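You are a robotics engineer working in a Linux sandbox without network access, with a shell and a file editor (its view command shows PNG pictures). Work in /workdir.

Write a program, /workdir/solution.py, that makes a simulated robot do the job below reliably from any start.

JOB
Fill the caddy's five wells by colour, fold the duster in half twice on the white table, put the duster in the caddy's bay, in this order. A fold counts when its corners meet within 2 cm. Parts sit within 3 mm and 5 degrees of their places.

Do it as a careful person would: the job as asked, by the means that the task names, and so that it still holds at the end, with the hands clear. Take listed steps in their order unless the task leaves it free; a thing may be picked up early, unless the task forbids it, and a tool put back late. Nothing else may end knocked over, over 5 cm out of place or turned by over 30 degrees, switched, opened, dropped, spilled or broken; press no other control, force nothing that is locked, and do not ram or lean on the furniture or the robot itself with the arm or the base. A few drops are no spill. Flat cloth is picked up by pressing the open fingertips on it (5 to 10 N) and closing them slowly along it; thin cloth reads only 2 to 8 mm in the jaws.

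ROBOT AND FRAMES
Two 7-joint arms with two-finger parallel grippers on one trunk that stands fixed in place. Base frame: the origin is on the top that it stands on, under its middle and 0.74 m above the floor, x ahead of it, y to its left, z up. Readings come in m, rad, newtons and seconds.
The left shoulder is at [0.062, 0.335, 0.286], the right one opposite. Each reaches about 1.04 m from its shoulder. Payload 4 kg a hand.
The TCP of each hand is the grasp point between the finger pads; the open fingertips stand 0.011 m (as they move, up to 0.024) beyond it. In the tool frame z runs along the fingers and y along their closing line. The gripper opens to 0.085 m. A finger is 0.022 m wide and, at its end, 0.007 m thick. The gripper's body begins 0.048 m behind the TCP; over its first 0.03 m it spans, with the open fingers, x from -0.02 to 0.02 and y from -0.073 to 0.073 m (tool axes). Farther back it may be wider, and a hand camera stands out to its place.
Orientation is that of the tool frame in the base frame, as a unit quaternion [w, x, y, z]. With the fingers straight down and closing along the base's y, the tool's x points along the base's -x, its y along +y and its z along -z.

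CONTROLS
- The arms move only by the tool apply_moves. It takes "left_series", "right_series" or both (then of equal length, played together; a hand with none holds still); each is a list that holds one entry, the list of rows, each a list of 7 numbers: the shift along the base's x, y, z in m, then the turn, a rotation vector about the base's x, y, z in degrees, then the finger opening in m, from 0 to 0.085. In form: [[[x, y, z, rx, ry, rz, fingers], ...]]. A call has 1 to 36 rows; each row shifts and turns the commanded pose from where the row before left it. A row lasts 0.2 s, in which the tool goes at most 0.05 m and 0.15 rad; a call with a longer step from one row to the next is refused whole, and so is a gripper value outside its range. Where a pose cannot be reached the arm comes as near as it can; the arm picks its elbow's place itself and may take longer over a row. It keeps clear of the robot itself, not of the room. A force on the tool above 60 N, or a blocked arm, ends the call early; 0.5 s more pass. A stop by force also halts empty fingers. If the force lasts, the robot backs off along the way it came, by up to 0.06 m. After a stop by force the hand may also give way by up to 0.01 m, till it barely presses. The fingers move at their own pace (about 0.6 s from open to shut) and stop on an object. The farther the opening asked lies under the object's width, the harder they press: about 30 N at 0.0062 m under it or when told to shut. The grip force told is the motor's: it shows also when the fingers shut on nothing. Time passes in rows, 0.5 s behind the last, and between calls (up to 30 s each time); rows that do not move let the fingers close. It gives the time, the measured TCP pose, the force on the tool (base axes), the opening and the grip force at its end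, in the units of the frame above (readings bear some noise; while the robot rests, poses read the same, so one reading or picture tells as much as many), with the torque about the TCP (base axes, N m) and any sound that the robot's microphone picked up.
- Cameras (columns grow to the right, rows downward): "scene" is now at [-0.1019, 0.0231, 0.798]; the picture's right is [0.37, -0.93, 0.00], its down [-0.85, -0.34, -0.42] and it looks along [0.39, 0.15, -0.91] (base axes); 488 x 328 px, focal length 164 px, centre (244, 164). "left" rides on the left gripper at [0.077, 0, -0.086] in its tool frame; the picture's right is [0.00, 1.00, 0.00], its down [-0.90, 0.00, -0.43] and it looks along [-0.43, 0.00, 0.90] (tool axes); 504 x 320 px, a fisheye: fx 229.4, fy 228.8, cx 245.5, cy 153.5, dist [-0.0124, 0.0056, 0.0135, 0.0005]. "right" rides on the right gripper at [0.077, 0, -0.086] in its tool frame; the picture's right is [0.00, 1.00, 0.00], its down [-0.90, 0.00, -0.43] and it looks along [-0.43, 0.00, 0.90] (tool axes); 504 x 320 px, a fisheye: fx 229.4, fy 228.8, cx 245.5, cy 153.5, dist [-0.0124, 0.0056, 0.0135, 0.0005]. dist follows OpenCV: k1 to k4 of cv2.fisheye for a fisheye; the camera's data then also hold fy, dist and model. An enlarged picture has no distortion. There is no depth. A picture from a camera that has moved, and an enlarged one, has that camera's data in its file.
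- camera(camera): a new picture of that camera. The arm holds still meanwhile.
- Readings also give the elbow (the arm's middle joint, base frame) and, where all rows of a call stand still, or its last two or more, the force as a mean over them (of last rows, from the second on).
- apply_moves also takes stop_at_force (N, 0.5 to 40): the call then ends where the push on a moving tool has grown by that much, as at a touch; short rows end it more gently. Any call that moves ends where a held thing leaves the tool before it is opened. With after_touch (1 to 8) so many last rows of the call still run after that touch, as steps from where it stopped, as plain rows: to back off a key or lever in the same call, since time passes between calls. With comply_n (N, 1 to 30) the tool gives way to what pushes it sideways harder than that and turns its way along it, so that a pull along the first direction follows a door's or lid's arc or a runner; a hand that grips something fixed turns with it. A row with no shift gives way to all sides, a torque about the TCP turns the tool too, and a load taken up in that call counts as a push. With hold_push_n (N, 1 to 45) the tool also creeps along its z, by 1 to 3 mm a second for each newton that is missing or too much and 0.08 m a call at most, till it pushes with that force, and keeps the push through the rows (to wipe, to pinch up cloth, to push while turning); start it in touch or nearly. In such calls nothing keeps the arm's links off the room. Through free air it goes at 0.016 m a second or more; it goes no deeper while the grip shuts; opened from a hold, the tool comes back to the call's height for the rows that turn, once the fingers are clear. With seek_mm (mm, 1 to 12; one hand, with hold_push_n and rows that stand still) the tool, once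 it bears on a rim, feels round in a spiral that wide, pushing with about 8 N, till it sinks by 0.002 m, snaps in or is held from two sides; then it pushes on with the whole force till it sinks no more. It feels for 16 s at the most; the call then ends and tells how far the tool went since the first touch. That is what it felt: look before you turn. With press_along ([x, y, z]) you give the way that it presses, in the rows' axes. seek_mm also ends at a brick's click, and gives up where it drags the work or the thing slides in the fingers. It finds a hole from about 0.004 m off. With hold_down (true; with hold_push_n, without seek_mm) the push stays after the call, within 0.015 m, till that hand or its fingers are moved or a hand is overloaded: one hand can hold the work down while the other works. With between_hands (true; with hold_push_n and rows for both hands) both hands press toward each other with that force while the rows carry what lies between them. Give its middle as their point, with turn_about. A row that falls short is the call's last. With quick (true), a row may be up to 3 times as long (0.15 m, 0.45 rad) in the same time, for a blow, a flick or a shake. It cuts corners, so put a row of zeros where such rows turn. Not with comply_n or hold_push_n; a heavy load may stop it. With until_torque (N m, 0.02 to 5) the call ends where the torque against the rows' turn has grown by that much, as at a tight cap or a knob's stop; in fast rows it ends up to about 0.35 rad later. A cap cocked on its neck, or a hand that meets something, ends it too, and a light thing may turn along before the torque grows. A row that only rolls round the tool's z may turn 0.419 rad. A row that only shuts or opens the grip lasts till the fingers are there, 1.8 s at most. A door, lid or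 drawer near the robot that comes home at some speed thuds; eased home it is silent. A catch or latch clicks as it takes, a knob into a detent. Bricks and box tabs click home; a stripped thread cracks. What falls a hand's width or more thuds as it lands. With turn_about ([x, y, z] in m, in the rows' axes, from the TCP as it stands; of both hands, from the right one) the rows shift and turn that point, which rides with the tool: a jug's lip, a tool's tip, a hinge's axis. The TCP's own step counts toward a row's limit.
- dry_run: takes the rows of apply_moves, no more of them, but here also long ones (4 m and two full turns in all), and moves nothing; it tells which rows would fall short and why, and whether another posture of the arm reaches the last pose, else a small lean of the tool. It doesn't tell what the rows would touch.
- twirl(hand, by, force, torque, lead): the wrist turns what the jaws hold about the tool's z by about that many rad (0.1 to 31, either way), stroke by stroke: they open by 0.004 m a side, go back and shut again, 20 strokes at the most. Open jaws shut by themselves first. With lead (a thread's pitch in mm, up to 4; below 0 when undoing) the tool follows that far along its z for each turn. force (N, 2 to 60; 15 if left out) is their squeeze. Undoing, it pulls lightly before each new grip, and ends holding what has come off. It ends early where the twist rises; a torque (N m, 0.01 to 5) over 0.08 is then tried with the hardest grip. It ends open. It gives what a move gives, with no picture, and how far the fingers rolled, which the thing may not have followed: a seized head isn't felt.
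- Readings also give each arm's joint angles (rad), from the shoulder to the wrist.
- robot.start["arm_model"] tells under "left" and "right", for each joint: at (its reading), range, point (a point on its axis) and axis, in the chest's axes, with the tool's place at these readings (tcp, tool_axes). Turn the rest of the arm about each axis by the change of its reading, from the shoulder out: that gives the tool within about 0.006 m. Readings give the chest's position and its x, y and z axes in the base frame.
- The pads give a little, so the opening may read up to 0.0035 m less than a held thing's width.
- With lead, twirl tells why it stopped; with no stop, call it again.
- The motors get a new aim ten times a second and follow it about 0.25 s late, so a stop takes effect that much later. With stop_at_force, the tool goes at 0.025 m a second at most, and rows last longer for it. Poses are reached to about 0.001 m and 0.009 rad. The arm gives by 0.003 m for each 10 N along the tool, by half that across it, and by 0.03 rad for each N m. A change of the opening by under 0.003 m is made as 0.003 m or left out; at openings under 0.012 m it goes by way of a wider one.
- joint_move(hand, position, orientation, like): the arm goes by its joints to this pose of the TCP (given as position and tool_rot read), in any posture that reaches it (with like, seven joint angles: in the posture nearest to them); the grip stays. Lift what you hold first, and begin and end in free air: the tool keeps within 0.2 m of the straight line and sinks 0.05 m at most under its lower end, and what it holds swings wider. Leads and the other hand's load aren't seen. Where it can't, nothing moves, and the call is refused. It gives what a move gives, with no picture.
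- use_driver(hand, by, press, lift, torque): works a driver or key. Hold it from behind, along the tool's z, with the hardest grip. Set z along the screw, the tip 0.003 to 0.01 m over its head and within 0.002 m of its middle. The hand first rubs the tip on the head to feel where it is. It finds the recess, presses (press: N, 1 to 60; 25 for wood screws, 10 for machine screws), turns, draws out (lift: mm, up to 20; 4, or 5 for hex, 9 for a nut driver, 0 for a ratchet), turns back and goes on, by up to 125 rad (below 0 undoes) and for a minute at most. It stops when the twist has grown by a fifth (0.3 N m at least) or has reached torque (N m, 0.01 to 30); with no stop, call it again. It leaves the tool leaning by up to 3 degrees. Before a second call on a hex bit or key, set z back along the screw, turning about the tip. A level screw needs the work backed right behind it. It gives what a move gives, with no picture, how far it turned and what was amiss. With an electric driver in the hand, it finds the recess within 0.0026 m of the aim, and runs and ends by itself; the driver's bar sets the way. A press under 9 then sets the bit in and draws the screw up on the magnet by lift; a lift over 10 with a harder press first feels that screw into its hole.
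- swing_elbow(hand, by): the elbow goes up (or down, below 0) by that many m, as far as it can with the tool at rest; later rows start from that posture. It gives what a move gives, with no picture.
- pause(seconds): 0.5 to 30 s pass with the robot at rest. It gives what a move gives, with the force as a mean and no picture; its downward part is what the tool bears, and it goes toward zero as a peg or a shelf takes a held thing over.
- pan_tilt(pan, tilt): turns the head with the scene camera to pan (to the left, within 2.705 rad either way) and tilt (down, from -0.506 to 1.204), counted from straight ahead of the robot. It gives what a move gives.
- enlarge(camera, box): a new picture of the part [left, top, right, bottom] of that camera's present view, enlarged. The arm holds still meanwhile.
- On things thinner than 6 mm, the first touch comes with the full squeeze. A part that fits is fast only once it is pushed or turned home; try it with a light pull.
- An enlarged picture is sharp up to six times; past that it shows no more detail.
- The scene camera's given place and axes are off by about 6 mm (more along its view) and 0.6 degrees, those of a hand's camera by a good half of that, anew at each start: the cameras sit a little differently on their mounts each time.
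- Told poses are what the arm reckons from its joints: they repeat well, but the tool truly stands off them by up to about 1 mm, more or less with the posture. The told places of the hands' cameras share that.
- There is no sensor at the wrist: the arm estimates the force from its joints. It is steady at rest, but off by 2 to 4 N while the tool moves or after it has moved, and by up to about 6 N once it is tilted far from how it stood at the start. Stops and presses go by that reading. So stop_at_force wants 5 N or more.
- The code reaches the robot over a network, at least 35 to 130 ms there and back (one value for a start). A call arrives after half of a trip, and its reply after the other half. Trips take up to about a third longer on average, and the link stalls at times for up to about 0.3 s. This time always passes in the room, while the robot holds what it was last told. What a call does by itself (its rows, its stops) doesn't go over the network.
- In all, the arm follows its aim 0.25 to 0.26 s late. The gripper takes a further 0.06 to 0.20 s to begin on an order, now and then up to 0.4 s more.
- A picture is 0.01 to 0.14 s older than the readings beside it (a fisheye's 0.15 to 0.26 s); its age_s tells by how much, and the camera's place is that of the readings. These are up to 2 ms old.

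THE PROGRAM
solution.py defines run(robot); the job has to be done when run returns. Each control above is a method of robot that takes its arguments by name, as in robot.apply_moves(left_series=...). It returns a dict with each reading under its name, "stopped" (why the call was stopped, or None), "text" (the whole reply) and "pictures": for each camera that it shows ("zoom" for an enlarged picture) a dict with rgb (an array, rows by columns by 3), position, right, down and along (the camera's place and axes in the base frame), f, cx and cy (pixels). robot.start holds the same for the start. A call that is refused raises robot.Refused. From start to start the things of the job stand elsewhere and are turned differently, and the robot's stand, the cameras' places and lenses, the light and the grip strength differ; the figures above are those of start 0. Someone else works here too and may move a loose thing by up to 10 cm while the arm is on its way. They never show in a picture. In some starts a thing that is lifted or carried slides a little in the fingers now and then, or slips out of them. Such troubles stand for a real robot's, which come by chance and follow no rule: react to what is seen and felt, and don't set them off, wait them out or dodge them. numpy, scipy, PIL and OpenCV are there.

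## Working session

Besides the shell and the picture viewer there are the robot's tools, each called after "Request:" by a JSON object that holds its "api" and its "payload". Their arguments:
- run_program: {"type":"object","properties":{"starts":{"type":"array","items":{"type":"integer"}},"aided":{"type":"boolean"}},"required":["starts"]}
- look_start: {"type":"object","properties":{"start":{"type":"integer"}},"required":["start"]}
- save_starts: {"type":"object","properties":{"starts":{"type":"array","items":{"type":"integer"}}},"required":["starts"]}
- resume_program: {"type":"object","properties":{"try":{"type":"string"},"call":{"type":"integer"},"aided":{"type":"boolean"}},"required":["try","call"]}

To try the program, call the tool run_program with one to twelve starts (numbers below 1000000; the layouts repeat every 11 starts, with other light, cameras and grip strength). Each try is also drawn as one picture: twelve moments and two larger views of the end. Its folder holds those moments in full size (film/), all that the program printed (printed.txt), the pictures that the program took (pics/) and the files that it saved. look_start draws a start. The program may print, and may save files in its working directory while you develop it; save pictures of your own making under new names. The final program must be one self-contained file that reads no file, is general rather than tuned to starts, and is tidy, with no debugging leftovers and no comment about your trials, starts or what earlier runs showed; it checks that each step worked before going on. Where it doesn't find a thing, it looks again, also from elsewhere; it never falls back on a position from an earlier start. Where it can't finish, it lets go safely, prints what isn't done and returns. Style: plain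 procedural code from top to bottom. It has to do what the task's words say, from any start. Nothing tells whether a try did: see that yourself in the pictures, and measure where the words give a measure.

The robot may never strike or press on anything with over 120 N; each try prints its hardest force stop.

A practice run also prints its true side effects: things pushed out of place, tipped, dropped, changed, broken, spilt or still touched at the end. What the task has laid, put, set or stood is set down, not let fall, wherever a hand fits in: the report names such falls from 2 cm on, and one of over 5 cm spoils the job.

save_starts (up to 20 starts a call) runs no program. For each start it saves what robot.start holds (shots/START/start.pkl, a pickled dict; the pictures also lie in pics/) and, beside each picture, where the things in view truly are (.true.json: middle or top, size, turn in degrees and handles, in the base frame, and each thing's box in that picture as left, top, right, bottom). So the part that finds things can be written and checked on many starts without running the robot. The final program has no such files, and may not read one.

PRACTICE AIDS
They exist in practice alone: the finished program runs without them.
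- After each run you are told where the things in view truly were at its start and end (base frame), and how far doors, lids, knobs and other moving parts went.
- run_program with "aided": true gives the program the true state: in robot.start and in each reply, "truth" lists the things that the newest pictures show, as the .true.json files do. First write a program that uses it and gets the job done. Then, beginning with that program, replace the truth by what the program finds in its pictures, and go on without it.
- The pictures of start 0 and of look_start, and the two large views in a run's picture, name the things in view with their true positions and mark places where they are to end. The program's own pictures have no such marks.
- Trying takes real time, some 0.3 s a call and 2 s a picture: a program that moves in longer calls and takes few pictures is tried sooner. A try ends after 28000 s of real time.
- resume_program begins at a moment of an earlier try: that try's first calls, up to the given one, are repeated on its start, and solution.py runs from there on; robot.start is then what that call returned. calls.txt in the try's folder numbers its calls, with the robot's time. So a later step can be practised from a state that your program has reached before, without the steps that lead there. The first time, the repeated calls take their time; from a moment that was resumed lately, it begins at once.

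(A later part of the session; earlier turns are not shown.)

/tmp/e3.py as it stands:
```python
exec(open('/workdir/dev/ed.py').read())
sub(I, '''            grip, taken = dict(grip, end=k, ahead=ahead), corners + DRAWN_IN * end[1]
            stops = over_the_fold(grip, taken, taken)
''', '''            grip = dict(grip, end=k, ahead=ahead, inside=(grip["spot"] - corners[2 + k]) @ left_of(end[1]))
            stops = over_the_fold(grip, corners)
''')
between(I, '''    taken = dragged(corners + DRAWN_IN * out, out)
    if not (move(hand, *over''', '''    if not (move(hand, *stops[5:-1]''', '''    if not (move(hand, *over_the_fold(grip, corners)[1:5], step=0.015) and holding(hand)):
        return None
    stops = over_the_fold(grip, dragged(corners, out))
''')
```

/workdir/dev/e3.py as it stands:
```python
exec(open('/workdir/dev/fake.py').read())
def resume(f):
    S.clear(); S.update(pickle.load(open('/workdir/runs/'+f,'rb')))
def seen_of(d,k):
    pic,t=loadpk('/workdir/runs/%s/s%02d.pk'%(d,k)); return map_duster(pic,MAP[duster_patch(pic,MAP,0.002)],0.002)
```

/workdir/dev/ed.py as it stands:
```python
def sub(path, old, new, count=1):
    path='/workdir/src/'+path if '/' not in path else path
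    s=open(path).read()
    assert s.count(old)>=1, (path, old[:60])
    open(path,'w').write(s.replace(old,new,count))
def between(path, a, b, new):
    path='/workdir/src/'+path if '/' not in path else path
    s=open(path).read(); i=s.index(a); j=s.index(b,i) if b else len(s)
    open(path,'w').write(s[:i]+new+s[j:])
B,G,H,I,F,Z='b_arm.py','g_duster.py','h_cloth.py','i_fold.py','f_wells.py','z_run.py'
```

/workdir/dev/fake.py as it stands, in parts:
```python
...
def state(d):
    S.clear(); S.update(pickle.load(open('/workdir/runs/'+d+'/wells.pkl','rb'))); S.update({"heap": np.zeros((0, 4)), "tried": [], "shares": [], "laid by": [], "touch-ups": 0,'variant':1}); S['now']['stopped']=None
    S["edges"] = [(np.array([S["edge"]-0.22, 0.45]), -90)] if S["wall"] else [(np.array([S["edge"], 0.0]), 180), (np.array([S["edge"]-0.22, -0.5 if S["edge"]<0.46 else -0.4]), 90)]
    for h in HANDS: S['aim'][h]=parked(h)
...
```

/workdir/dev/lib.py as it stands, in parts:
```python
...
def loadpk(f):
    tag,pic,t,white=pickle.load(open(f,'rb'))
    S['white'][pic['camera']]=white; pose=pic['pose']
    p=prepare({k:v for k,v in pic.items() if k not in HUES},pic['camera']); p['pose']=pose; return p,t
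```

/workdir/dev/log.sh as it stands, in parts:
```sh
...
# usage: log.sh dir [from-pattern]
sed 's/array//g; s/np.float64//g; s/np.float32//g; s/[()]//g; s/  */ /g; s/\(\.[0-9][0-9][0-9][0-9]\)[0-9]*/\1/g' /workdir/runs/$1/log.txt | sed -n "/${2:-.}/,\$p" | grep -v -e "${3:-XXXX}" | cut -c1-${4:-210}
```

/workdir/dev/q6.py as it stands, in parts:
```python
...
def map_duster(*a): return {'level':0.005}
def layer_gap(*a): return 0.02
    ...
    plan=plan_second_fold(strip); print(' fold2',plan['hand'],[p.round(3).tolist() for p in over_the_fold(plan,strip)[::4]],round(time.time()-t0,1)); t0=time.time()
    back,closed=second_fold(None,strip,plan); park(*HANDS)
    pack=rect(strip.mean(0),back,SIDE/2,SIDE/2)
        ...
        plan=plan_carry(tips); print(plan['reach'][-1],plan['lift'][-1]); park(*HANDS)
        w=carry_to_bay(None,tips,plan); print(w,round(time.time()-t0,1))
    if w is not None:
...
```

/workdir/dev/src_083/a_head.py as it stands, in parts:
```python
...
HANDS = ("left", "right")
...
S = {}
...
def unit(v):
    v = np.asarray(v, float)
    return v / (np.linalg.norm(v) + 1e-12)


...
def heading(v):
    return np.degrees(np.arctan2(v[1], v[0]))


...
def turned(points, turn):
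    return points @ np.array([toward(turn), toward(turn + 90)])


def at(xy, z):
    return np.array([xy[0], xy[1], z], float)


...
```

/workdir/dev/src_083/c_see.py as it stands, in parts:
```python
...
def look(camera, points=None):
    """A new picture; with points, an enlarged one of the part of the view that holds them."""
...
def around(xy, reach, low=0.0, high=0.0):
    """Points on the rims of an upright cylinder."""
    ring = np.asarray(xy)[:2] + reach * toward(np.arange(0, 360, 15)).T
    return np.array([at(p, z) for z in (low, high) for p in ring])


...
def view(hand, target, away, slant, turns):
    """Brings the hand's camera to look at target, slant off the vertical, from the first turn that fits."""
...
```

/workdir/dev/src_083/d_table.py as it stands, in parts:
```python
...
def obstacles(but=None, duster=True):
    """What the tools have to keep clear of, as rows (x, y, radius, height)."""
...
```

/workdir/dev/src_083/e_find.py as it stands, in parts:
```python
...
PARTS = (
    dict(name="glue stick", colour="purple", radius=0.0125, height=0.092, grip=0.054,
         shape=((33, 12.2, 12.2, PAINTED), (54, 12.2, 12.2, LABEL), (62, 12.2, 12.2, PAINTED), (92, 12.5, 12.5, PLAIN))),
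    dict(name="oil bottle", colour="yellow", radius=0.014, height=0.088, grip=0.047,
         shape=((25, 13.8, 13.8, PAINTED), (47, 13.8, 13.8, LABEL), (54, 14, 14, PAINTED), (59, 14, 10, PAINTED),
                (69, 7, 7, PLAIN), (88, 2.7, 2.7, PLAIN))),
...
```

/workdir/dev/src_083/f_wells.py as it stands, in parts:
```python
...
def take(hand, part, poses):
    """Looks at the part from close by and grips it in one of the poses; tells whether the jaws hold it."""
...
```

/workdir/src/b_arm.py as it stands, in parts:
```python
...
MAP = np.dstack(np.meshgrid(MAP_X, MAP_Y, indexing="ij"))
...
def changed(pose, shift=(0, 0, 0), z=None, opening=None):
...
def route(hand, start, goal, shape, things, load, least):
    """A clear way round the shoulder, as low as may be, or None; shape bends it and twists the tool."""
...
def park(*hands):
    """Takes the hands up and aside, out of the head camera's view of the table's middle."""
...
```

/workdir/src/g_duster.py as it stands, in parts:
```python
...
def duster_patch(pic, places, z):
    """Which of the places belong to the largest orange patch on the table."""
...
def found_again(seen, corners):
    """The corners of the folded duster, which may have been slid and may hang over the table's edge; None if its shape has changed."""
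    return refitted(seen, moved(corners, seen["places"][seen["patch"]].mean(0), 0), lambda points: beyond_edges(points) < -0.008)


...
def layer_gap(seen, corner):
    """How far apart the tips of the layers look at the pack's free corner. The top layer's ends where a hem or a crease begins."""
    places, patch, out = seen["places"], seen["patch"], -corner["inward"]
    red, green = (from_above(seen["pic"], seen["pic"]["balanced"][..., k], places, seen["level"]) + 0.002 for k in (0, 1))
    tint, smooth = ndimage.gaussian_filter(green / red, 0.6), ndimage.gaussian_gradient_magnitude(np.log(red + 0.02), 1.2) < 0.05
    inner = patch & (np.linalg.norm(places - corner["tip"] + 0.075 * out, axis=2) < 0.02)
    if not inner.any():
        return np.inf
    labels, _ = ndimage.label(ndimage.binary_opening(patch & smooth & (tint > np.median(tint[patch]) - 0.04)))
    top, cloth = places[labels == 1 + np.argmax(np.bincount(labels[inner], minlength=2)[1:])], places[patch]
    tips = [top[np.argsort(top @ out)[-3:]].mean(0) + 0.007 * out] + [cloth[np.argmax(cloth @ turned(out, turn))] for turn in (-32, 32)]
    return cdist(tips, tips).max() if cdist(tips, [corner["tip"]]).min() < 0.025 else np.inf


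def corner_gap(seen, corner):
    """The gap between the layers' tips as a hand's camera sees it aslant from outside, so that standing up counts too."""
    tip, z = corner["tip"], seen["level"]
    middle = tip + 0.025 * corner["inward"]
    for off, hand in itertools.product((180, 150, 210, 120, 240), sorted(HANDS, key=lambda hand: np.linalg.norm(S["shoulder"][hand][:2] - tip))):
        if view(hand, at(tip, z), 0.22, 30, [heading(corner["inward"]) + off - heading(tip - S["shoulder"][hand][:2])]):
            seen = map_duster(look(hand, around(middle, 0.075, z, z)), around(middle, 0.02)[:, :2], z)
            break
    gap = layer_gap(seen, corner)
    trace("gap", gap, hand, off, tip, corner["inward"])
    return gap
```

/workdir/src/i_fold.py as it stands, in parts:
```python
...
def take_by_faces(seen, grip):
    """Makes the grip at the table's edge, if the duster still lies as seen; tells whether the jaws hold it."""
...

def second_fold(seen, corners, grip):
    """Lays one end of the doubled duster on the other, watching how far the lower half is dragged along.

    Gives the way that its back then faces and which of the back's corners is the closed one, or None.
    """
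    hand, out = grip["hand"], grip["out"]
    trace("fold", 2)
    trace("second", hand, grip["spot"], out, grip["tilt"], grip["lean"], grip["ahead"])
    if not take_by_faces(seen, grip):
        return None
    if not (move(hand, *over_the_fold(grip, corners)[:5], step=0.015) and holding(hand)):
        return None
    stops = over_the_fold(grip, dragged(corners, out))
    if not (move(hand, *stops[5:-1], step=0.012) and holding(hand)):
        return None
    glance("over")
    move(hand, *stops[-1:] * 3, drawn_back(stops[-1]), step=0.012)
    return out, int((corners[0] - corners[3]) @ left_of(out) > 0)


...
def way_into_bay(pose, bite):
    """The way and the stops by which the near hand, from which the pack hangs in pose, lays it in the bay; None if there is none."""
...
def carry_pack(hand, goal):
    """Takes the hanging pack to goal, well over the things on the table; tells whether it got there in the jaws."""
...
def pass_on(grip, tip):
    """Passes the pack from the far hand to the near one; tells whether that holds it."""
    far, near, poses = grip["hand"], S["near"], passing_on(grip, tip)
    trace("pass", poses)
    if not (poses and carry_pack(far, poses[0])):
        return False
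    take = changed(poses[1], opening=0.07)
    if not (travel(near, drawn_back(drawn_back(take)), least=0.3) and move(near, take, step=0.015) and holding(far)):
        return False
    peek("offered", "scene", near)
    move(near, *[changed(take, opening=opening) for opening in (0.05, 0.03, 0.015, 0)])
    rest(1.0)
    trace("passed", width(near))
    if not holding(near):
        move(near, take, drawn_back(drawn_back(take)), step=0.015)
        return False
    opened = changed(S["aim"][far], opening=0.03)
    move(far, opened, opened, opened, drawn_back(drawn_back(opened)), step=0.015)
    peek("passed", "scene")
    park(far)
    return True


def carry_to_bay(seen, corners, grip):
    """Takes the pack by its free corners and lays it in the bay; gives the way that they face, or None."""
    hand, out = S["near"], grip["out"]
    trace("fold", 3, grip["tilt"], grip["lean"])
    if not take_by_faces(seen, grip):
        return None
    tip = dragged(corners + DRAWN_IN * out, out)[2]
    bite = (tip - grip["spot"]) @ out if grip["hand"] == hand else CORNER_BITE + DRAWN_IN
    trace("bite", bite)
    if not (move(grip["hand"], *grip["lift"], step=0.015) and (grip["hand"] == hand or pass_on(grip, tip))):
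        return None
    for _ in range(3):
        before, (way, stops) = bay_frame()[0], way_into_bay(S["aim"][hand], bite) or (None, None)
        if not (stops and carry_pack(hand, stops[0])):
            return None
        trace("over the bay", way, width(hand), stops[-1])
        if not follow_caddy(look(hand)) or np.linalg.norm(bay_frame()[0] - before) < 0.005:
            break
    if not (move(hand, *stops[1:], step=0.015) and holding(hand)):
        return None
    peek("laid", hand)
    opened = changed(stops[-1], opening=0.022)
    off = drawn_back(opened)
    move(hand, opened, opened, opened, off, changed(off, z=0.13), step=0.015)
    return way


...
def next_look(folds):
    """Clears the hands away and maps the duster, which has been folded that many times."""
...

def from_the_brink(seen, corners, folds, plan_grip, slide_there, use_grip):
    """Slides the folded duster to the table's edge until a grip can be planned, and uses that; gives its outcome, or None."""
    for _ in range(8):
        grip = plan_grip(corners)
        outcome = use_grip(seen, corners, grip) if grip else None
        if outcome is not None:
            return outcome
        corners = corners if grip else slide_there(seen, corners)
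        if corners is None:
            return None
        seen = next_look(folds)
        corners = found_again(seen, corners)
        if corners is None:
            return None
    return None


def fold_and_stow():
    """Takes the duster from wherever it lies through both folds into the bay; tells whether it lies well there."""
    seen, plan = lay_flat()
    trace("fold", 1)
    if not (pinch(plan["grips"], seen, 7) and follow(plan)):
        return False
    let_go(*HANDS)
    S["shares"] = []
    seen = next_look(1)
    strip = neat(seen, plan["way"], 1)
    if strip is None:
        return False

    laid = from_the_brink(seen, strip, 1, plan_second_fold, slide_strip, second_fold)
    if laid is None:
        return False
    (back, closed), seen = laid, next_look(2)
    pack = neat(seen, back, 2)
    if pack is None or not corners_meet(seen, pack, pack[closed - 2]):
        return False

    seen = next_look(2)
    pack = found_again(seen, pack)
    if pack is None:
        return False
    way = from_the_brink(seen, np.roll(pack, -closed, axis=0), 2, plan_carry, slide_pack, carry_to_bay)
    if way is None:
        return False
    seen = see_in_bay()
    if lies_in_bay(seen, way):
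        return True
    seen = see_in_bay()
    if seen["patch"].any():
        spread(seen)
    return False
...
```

```bash
cd /workdir && cat > /tmp/q7.py <<'EOF'
exec(open('/workdir/dev/fake.py').read())
import glob
for d in ['083_start46','083_start41','083_start43','083_start52','072_start13','072_start19']:
    state(d)
    for R in (0.27,0.24):
        hand=S['near']; S['aim'][hand]=np.array([0.33,-0.025,0.284,-90,15,0,0.])
        sh=S['shoulder'][hand][:2]; via=S['aim'][hand].copy(); via[:2]=sh+R*unit(via[:2]-sh)
        ok=carry_pack(hand,via); 
        way,stops=way_into_bay(S['aim'][hand],0.034)
        things = obstacles(duster=False); things[:, 2] += 0.07 * (things[:, 3] < 0.5)
        res=[]
        for shape in itertools.product((0,-0.14,-0.07,0.07,0.14),(0,-0.14,-0.07,0.07,0.14),(0,-50,50)):
            p=route(hand,S['aim'][hand],stops[0],shape,things,0.215,0.24)
            if p is not None: res.append((round(float(p[:,2].max()),2),shape))
        print(d,R,ok,len(res),sorted(res)[:3])
print([(p['colour'],p['height']) for p in PARTS],S['wells'])
EOF
python3 /tmp/q7.py
```

```text
083_start46 0.27 True 48 [(0.34, (-0.14, -0.14, 0)), (0.34, (-0.14, -0.14, 50)), (0.34, (-0.14, -0.07, 0))]
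083_start46 0.24 True 52 [(0.33, (-0.14, -0.07, 0)), (0.33, (-0.14, -0.07, 50)), (0.33, (-0.14, 0, 0))]
083_start41 0.27 True 37 [(0.33, (-0.14, -0.14, 0)), (0.33, (-0.14, -0.14, 50)), (0.34, (-0.14, -0.07, 0))]
083_start41 0.24 True 40 [(0.33, (-0.14, -0.07, 0)), (0.33, (-0.14, -0.07, 50)), (0.33, (-0.14, 0, 0))]
083_start43 0.27 True 36 [(0.33, (-0.14, -0.14, 0)), (0.33, (-0.14, -0.14, 50)), (0.33, (-0.14, -0.07, 0))]
083_start43 0.24 True 37 [(0.33, (-0.14, -0.07, 0)), (0.33, (-0.14, -0.07, 50)), (0.33, (-0.14, 0, 0))]
083_start52 0.27 True 39 [(0.33, (-0.14, -0.14, 0)), (0.33, (-0.14, -0.14, 50)), (0.33, (-0.14, -0.07, 0))]
083_start52 0.24 True 40 [(0.33, (-0.14, -0.07, 0)), (0.33, (-0.14, -0.07, 50)), (0.33, (-0.14, 0, 0))]
072_start13 0.27 True 55 [(0.33, (-0.14, -0.14, 0)), (0.33, (-0.14, -0.14, 50)), (0.33, (-0.14, -0.07, 0))]
072_start13 0.24 True 58 [(0.33, (-0.14, -0.07, 0)), (0.33, (-0.14, -0.07, 50)), (0.33, (-0.14, 0, 0))]
072_start19 0.27 True 37 [(0.33, (-0.14, -0.14, 0)), (0.33, (-0.14, -0.14, 50)), (0.34, (-0.14, -0.07, 0))]
072_start19 0.24 True 40 [(0.33, (-0.14, -0.07, 0)), (0.33, (-0.14, -0.07, 50)), (0.33, (-0.14, 0, 0))]
[('purple', 0.092), ('yellow', 0.088), ('green', 0.062), ('red', 0.07), ('blue', 0.05)] {'purple': array([ 0.216, -0.489]), 'yellow': array([ 0.215, -0.531]), 'green': array([ 0.215, -0.573]), 'red': array([ 0.216, -0.613]), 'blue': array([ 0.216, -0.658])}
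```

```bash
cd /workdir && cat > /tmp/e7.py <<'EOF'
exec(open('/workdir/dev/ed.py').read())
sub(I, '''    park(far)
    return True
''', '''    park(far)
    inside = take[:2] - S["shoulder"][near][:2]
    return carry_pack(near, changed(S["aim"][near], 0.25 * unit(inside) - inside))
''')
between(I, 'def from_the_brink(', 'def fold_and_stow(', '''def take_at_brink(seen, corners, folds, plan_grip, slide_there):
    """Slides the folded duster to the table's edge and takes it there; gives where its corners lay and the grip, or None."""
    for _ in range(8):
        grip = plan_grip(corners)
        if grip is None:
            corners = slide_there(seen, corners)
        elif take_by_faces(seen, grip):
            return corners, grip
        if corners is not None:
            seen = next_look(folds)
            corners = found_again(seen, corners)
        if corners is None:
            break
    return None


''')
between(I, '    laid = from_the_brink(', '    (back, closed), seen', '''    taken = take_at_brink(seen, strip, 1, plan_second_fold, slide_strip)
    laid = second_fold(*taken) if taken else None
    if laid is None:
        return False
''')
between(I, '    way = from_the_brink(', '    if way is None:', '''    taken = take_at_brink(seen, np.roll(pack, -closed, axis=0), 2, plan_carry, slide_pack)
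    way = carry_to_bay(*taken) if taken else None
''')
sub(I, 'def second_fold(seen, corners, grip):', 'def second_fold(corners, grip):')
sub(I, 'def carry_to_bay(seen, corners, grip):', 'def carry_to_bay(corners, grip):')
sub(I, '''    if not take_by_faces(seen, grip):
        return None
''', '', 2)
sub(I, '''"""Takes the pack by its free corners and lays it in the bay;''', '''"""Lifts the pack by its free corners and lays it in the bay;''')
between(G, '    labels, _ = ndimage.label(ndimage.binary_opening(patch & smooth', 'def corner_gap(', '''    hem = patch & (tint < np.median(tint[patch]) - 0.04)
    labels, _ = ndimage.label(ndimage.binary_opening(patch & smooth & ~hem))
    top, cloth = places[labels == 1 + np.argmax(np.bincount(labels[inner], minlength=2)[1:])], places[patch]
    end = top[np.argsort(top @ out)[-3:]].mean(0)
    hemmed = all(np.sum(np.linalg.norm(places[hem] - end - turned(0.014 * out, turn), axis=1) < 0.007) > 15 for turn in (-118, 118))
    tips = [end + 0.007 * out] + [cloth[np.argmax(cloth @ turned(out, turn))] for turn in (-32, 32)]
    trace("tips", np.array(tips).round(4).tolist(), hemmed)
    return cdist(tips, tips).max() if hemmed and cdist(tips, [corner["tip"]]).min() < 0.025 else np.inf


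''')
sub('/workdir/dev/q6.py','second_fold(None,strip,plan)','(take_by_faces(None,plan) and second_fold(strip,plan))')
sub('/workdir/dev/q6.py','w=carry_to_bay(None,tips,plan)','take_by_faces(None,plan); w=carry_to_bay(tips,plan)')
open('/workdir/dev/hook.py','a').write('''
_corner_gap = corner_gap
def corner_gap(seen, corner):
    gap = _corner_gap(seen, corner)
    if _EXTRA:
        for turn in (-50, 50):
            tip, z = corner["tip"], seen["level"]; middle = tip + 0.025 * corner["inward"]
            hand = min(HANDS, key=lambda hand: np.linalg.norm(S["aim"][hand][:2] - tip))
            if view(hand, at(tip, z), 0.22, 30, [heading(corner["inward"]) + 180 + turn - heading(tip - S["shoulder"][hand][:2])]):
                trace("extra", turn, layer_gap(map_duster(look(hand, around(middle, 0.075, z, z)), around(middle, 0.02)[:, :2], z), corner))
    return gap
_EXTRA = True
''')
EOF
python3 /tmp/e7.py; python3 dev/q6.py 083_start46 2>&1 | tail -12| cut -c1-200
cat > dev/v2.py <<'EOF'
exec(open('/workdir/dev/e3.py').read())
def trace(*a): pass
for spec in sys.argv[1:]:
    d,ks=spec.split(':'); resume(d+'/end.pkl')
    for k in ks.split(','):
        pic,t=loadpk('/workdir/runs/%s/s%02d.pk'%(d,int(k))); c=np.array(t['own_corners'])
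        cloth=MAP[duster_patch(pic,MAP,0.005)]; tip=c[:,:2].mean(0); mid=cloth.mean(0); z=c[:,2].min(); res=[]
        for turn in (0,90,180,270):
            tp=mid+turned(tip-mid,turn); inward=unit(mid-tp)
            seen=map_duster(pic,around(tp+0.025*inward,0.02)[:,:2],z)
            res.append(round(layer_gap(seen,{'tip':tp,'inward':inward})*1000,1))
        print(d,k,res,'true %.0f'%(cdist(c,c).max()*1000))
EOF
python3 dev/v2.py 083_start40:30,24 083_start44:22,16 083_start45:22,16 083_start47:29,23 083_start49:26,20 083_start52:36,26 083_start48:13 083_start50:24 | sed 's/np.float64//g'
```

```text
 slide True 1.3
[  0.45    0.441   0.043   0.      0.    -55.      0.085] [0.45  0.346 0.239 0.    0.    0.    0.   ]
    taken 0.0035
    fold 3 55 0
    bite 0.034
    pass (array([  0.33 ,   0.017,   0.257, -90.   , -45.   ,  -0.   ,   0.   ]), array([  0.33 ,  -0.025,   0.284, -90.   ,  15.   ,   0.   ,   0.   ]))
    passed 0.0035
    over the bay [-0.71  -0.704] 0.0035 [  0.021  -0.642   0.043 -34.494  10.545  45.993   0.   ]
[-0.71  -0.704] 1.2
    gap 0.02 right 180 [-0.001 -0.656] [0.71  0.704]
    iron [array([-0.001, -0.656])] 0.046
    gap 0.02 right 180 [-0.001 -0.656] [0.71  0.704]
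083_start40 30 [(11.4), inf, inf, inf] true 11
083_start40 24 [(10.6), inf, inf, inf] true 10
083_start44 22 [(18.6), (20.2), inf, inf] true 21
083_start44 16 [(12.8), (35.0), inf, inf] true 20
083_start45 22 [(22.7), inf, inf, inf] true 24
083_start45 16 [(12.3), (5.0), inf, inf] true 13
083_start47 29 [(13.6), inf, inf, inf] true 17
083_start47 23 [(12.7), (8.6), inf, inf] true 14
083_start49 26 [(15.5), inf, inf, inf] true 14
083_start49 20 [(17.4), (6.7), inf, inf] true 15
083_start52 36 [inf, inf, inf, inf] true 26
083_start52 26 [(29.0), inf, inf, (13.0)] true 27
083_start48 13 [(38.1), (13.6), inf, inf] true 28
083_start50 24 [(17.3), (11.2), inf, inf] true 20
```

```bash
cd /workdir && cp -r src dev/src_084 && cat build.sh && wc -l src/*.py dev/hook.py && cat dev/hook.py
```

```text
#!/bin/bash
cd /workdir; cat src/*.py $@ dev/hook.py > solution.py; python3 -m py_compile solution.py && wc -l solution.py
    55 src/a_head.py
   428 src/b_arm.py
   161 src/c_see.py
   141 src/d_table.py
   300 src/e_find.py
   433 src/f_wells.py
   283 src/g_duster.py
   386 src/h_cloth.py
   591 src/i_fold.py
    43 src/z_run.py
   100 dev/hook.py
  2921 total


# ---- practice only
import time as _time
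_LOG = open("log.txt", "w")
_T = {"t": 0, "n": 0, "truth": {}, "t0": _time.time()}
np.set_printoptions(precision=4, suppress=True, linewidth=200)
def trace(*a):
    print("[%d %.0fs]" % (_T["n"], _T["t"]), *[round(float(x), 4) if isinstance(x, (float, np.floating)) else x for x in a], file=_LOG, flush=True)
class _Robot:
    def __init__(self, robot):
        self._r = robot; self.start = robot.start; self.Refused = robot.Refused
        self._see(robot.start)
    def _see(self, r):
        _T["t"] = r.get("time_s", _T["t"])
        for t in r.get("truth", []) or []:
            old = _T["truth"].get(t["name"])
            _T["truth"][t["name"]] = t
    def __getattr__(self, name):
        def call(**kw):
            try:
                r = getattr(self._r, name)(**kw)
            except self._r.Refused as e:
                trace("REFUSED", name, str(e)[:300]); raise
            _T["n"] += 1
            self._see(r)
            if name == "dry_run":
                if "fall short" in r["text"]: trace("DRY", r["text"][:200])
            elif r.get("stopped") and "stop_at_force" not in kw: trace("STOP", name, r["stopped"][:150])
            elif name == "apply_moves":
                extra = [l for l in r["text"].split("\n") if "short" in l or "sound" in l or "heard" in l]
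                if extra: trace("NOTE", extra)
            if name in ("camera", "enlarge") and "truth" in r:
                import json
                with open("truth.jsonl", "a") as f: f.write(json.dumps({"n": _T["n"], "t": _T["t"], "pos": [float(x) for x in list(r["pictures"].values())[0]["position"]], "truth": r["truth"]}) + "\n")
            return r
        return call
def dump(name):
    import pickle
    def slim(p): return {k: v for k, v in p.items() if k not in ("hsv", "balanced") and k not in HUES}
    d = {k: v for k, v in S.items() if k not in ("robot", "landmarks", "head saw")}
    d["lens"] = {k: slim(v) for k, v in S["lens"].items()}
    d["calls"] = _T["n"]
    pickle.dump(d, open(name + ".pkl", "wb"))
def _note(tag, pic):
    import pickle
    _T["k"] = _T.get("k", 0) + 1
    cv2.imwrite("s%02d_%s.png" % (_T["k"], tag), pic["rgb"][:, :, ::-1])
    t = _T["truth"].get("duster", {})
    c = np.array(t.get("own_corners", np.zeros((4, 3)))); d = np.linalg.norm(c[:, None] - c, axis=2)
    trace("TRUE", _T["k"], tag, (c * 1000).round().astype(int).tolist(), t.get("lies_open"), "dist", np.sort(d[np.triu_indices(4, 1)] * 1000).round().astype(int).tolist())
    pickle.dump((tag, {k: v for k, v in pic.items() if k not in ("hsv", "balanced") and k not in HUES}, t, S["white"].get(pic["camera"])), open("s%02d.pk" % _T["k"], "wb"))
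_map_duster = map_duster
def map_duster(pic, spots, z):
    _note("seen" if pic["camera"] == "scene" or z > 0.01 else "side", pic); dump("at%d" % _T["n"]); return _map_duster(pic, spots, z)
_run = run
def run(robot):
    try:
        _run(_Robot(robot))
    finally:
        dump("end")
        trace("END wall", _time.time() - _T["t0"], "cpu", _time.process_time())
_fold_duster, _see_duster = fold_duster, see_duster
_CAP = 900
def _start():
    import os, re
    m = re.search(r"start(\d+)", os.getcwd())
    return int(m[1]) if m else int(abs(S["shoulder"]["left"][2] + S["edge"] + S["wells"]["red"][0]) * 1e6)
def fold_duster():
    n = _start(); _T["cloth"] = _T["t"]
    S["variant"], S["variant2"] = (n % 2), (n // 2) % 2
    trace("variants", __import__("os").getcwd(), n, S["variant"], S["variant2"])
    _fold_duster()
def see_duster(z=0.002):
    seen = _see_duster(z)
    if _T["t"] - _T.get("cloth", _T["t"]) > _CAP: raise Stuck("practice time is up")
    return seen
def peek(tag, *hands):
    for hand in hands: _note(tag, look(hand))
def true_heights(tips):
    c = np.array(_T["truth"]["duster"]["own_corners"])
    return [c[np.argmin(np.linalg.norm(c[:, :2] - tip, axis=1)), 2] for tip in tips]
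def glance(tag):
    if not _T.get("glances"): return
    look("scene")
    trace("GL", tag, (np.array(_T["truth"]["duster"]["own_corners"]) * 1000).round().astype(int).tolist())
def side_peek():
    if _T.get("glances"): _note("mid", look("scene", [[x, y, z] for x in (0.1, 0.55) for y in (-0.3, 0.3) for z in (0, 0.1)]))

_corner_gap = corner_gap
def corner_gap(seen, corner):
    gap = _corner_gap(seen, corner)
    if _EXTRA:
        for turn in (-50, 50):
            tip, z = corner["tip"], seen["level"]; middle = tip + 0.025 * corner["inward"]
            hand = min(HANDS, key=lambda hand: np.linalg.norm(S["aim"][hand][:2] - tip))
            if view(hand, at(tip, z), 0.22, 30, [heading(corner["inward"]) + 180 + turn - heading(tip - S["shoulder"][hand][:2])]):
                trace("extra", turn, layer_gap(map_duster(look(hand, around(middle, 0.075, z, z)), around(middle, 0.02)[:, :2], z), corner))
    return gap
_EXTRA = True
```

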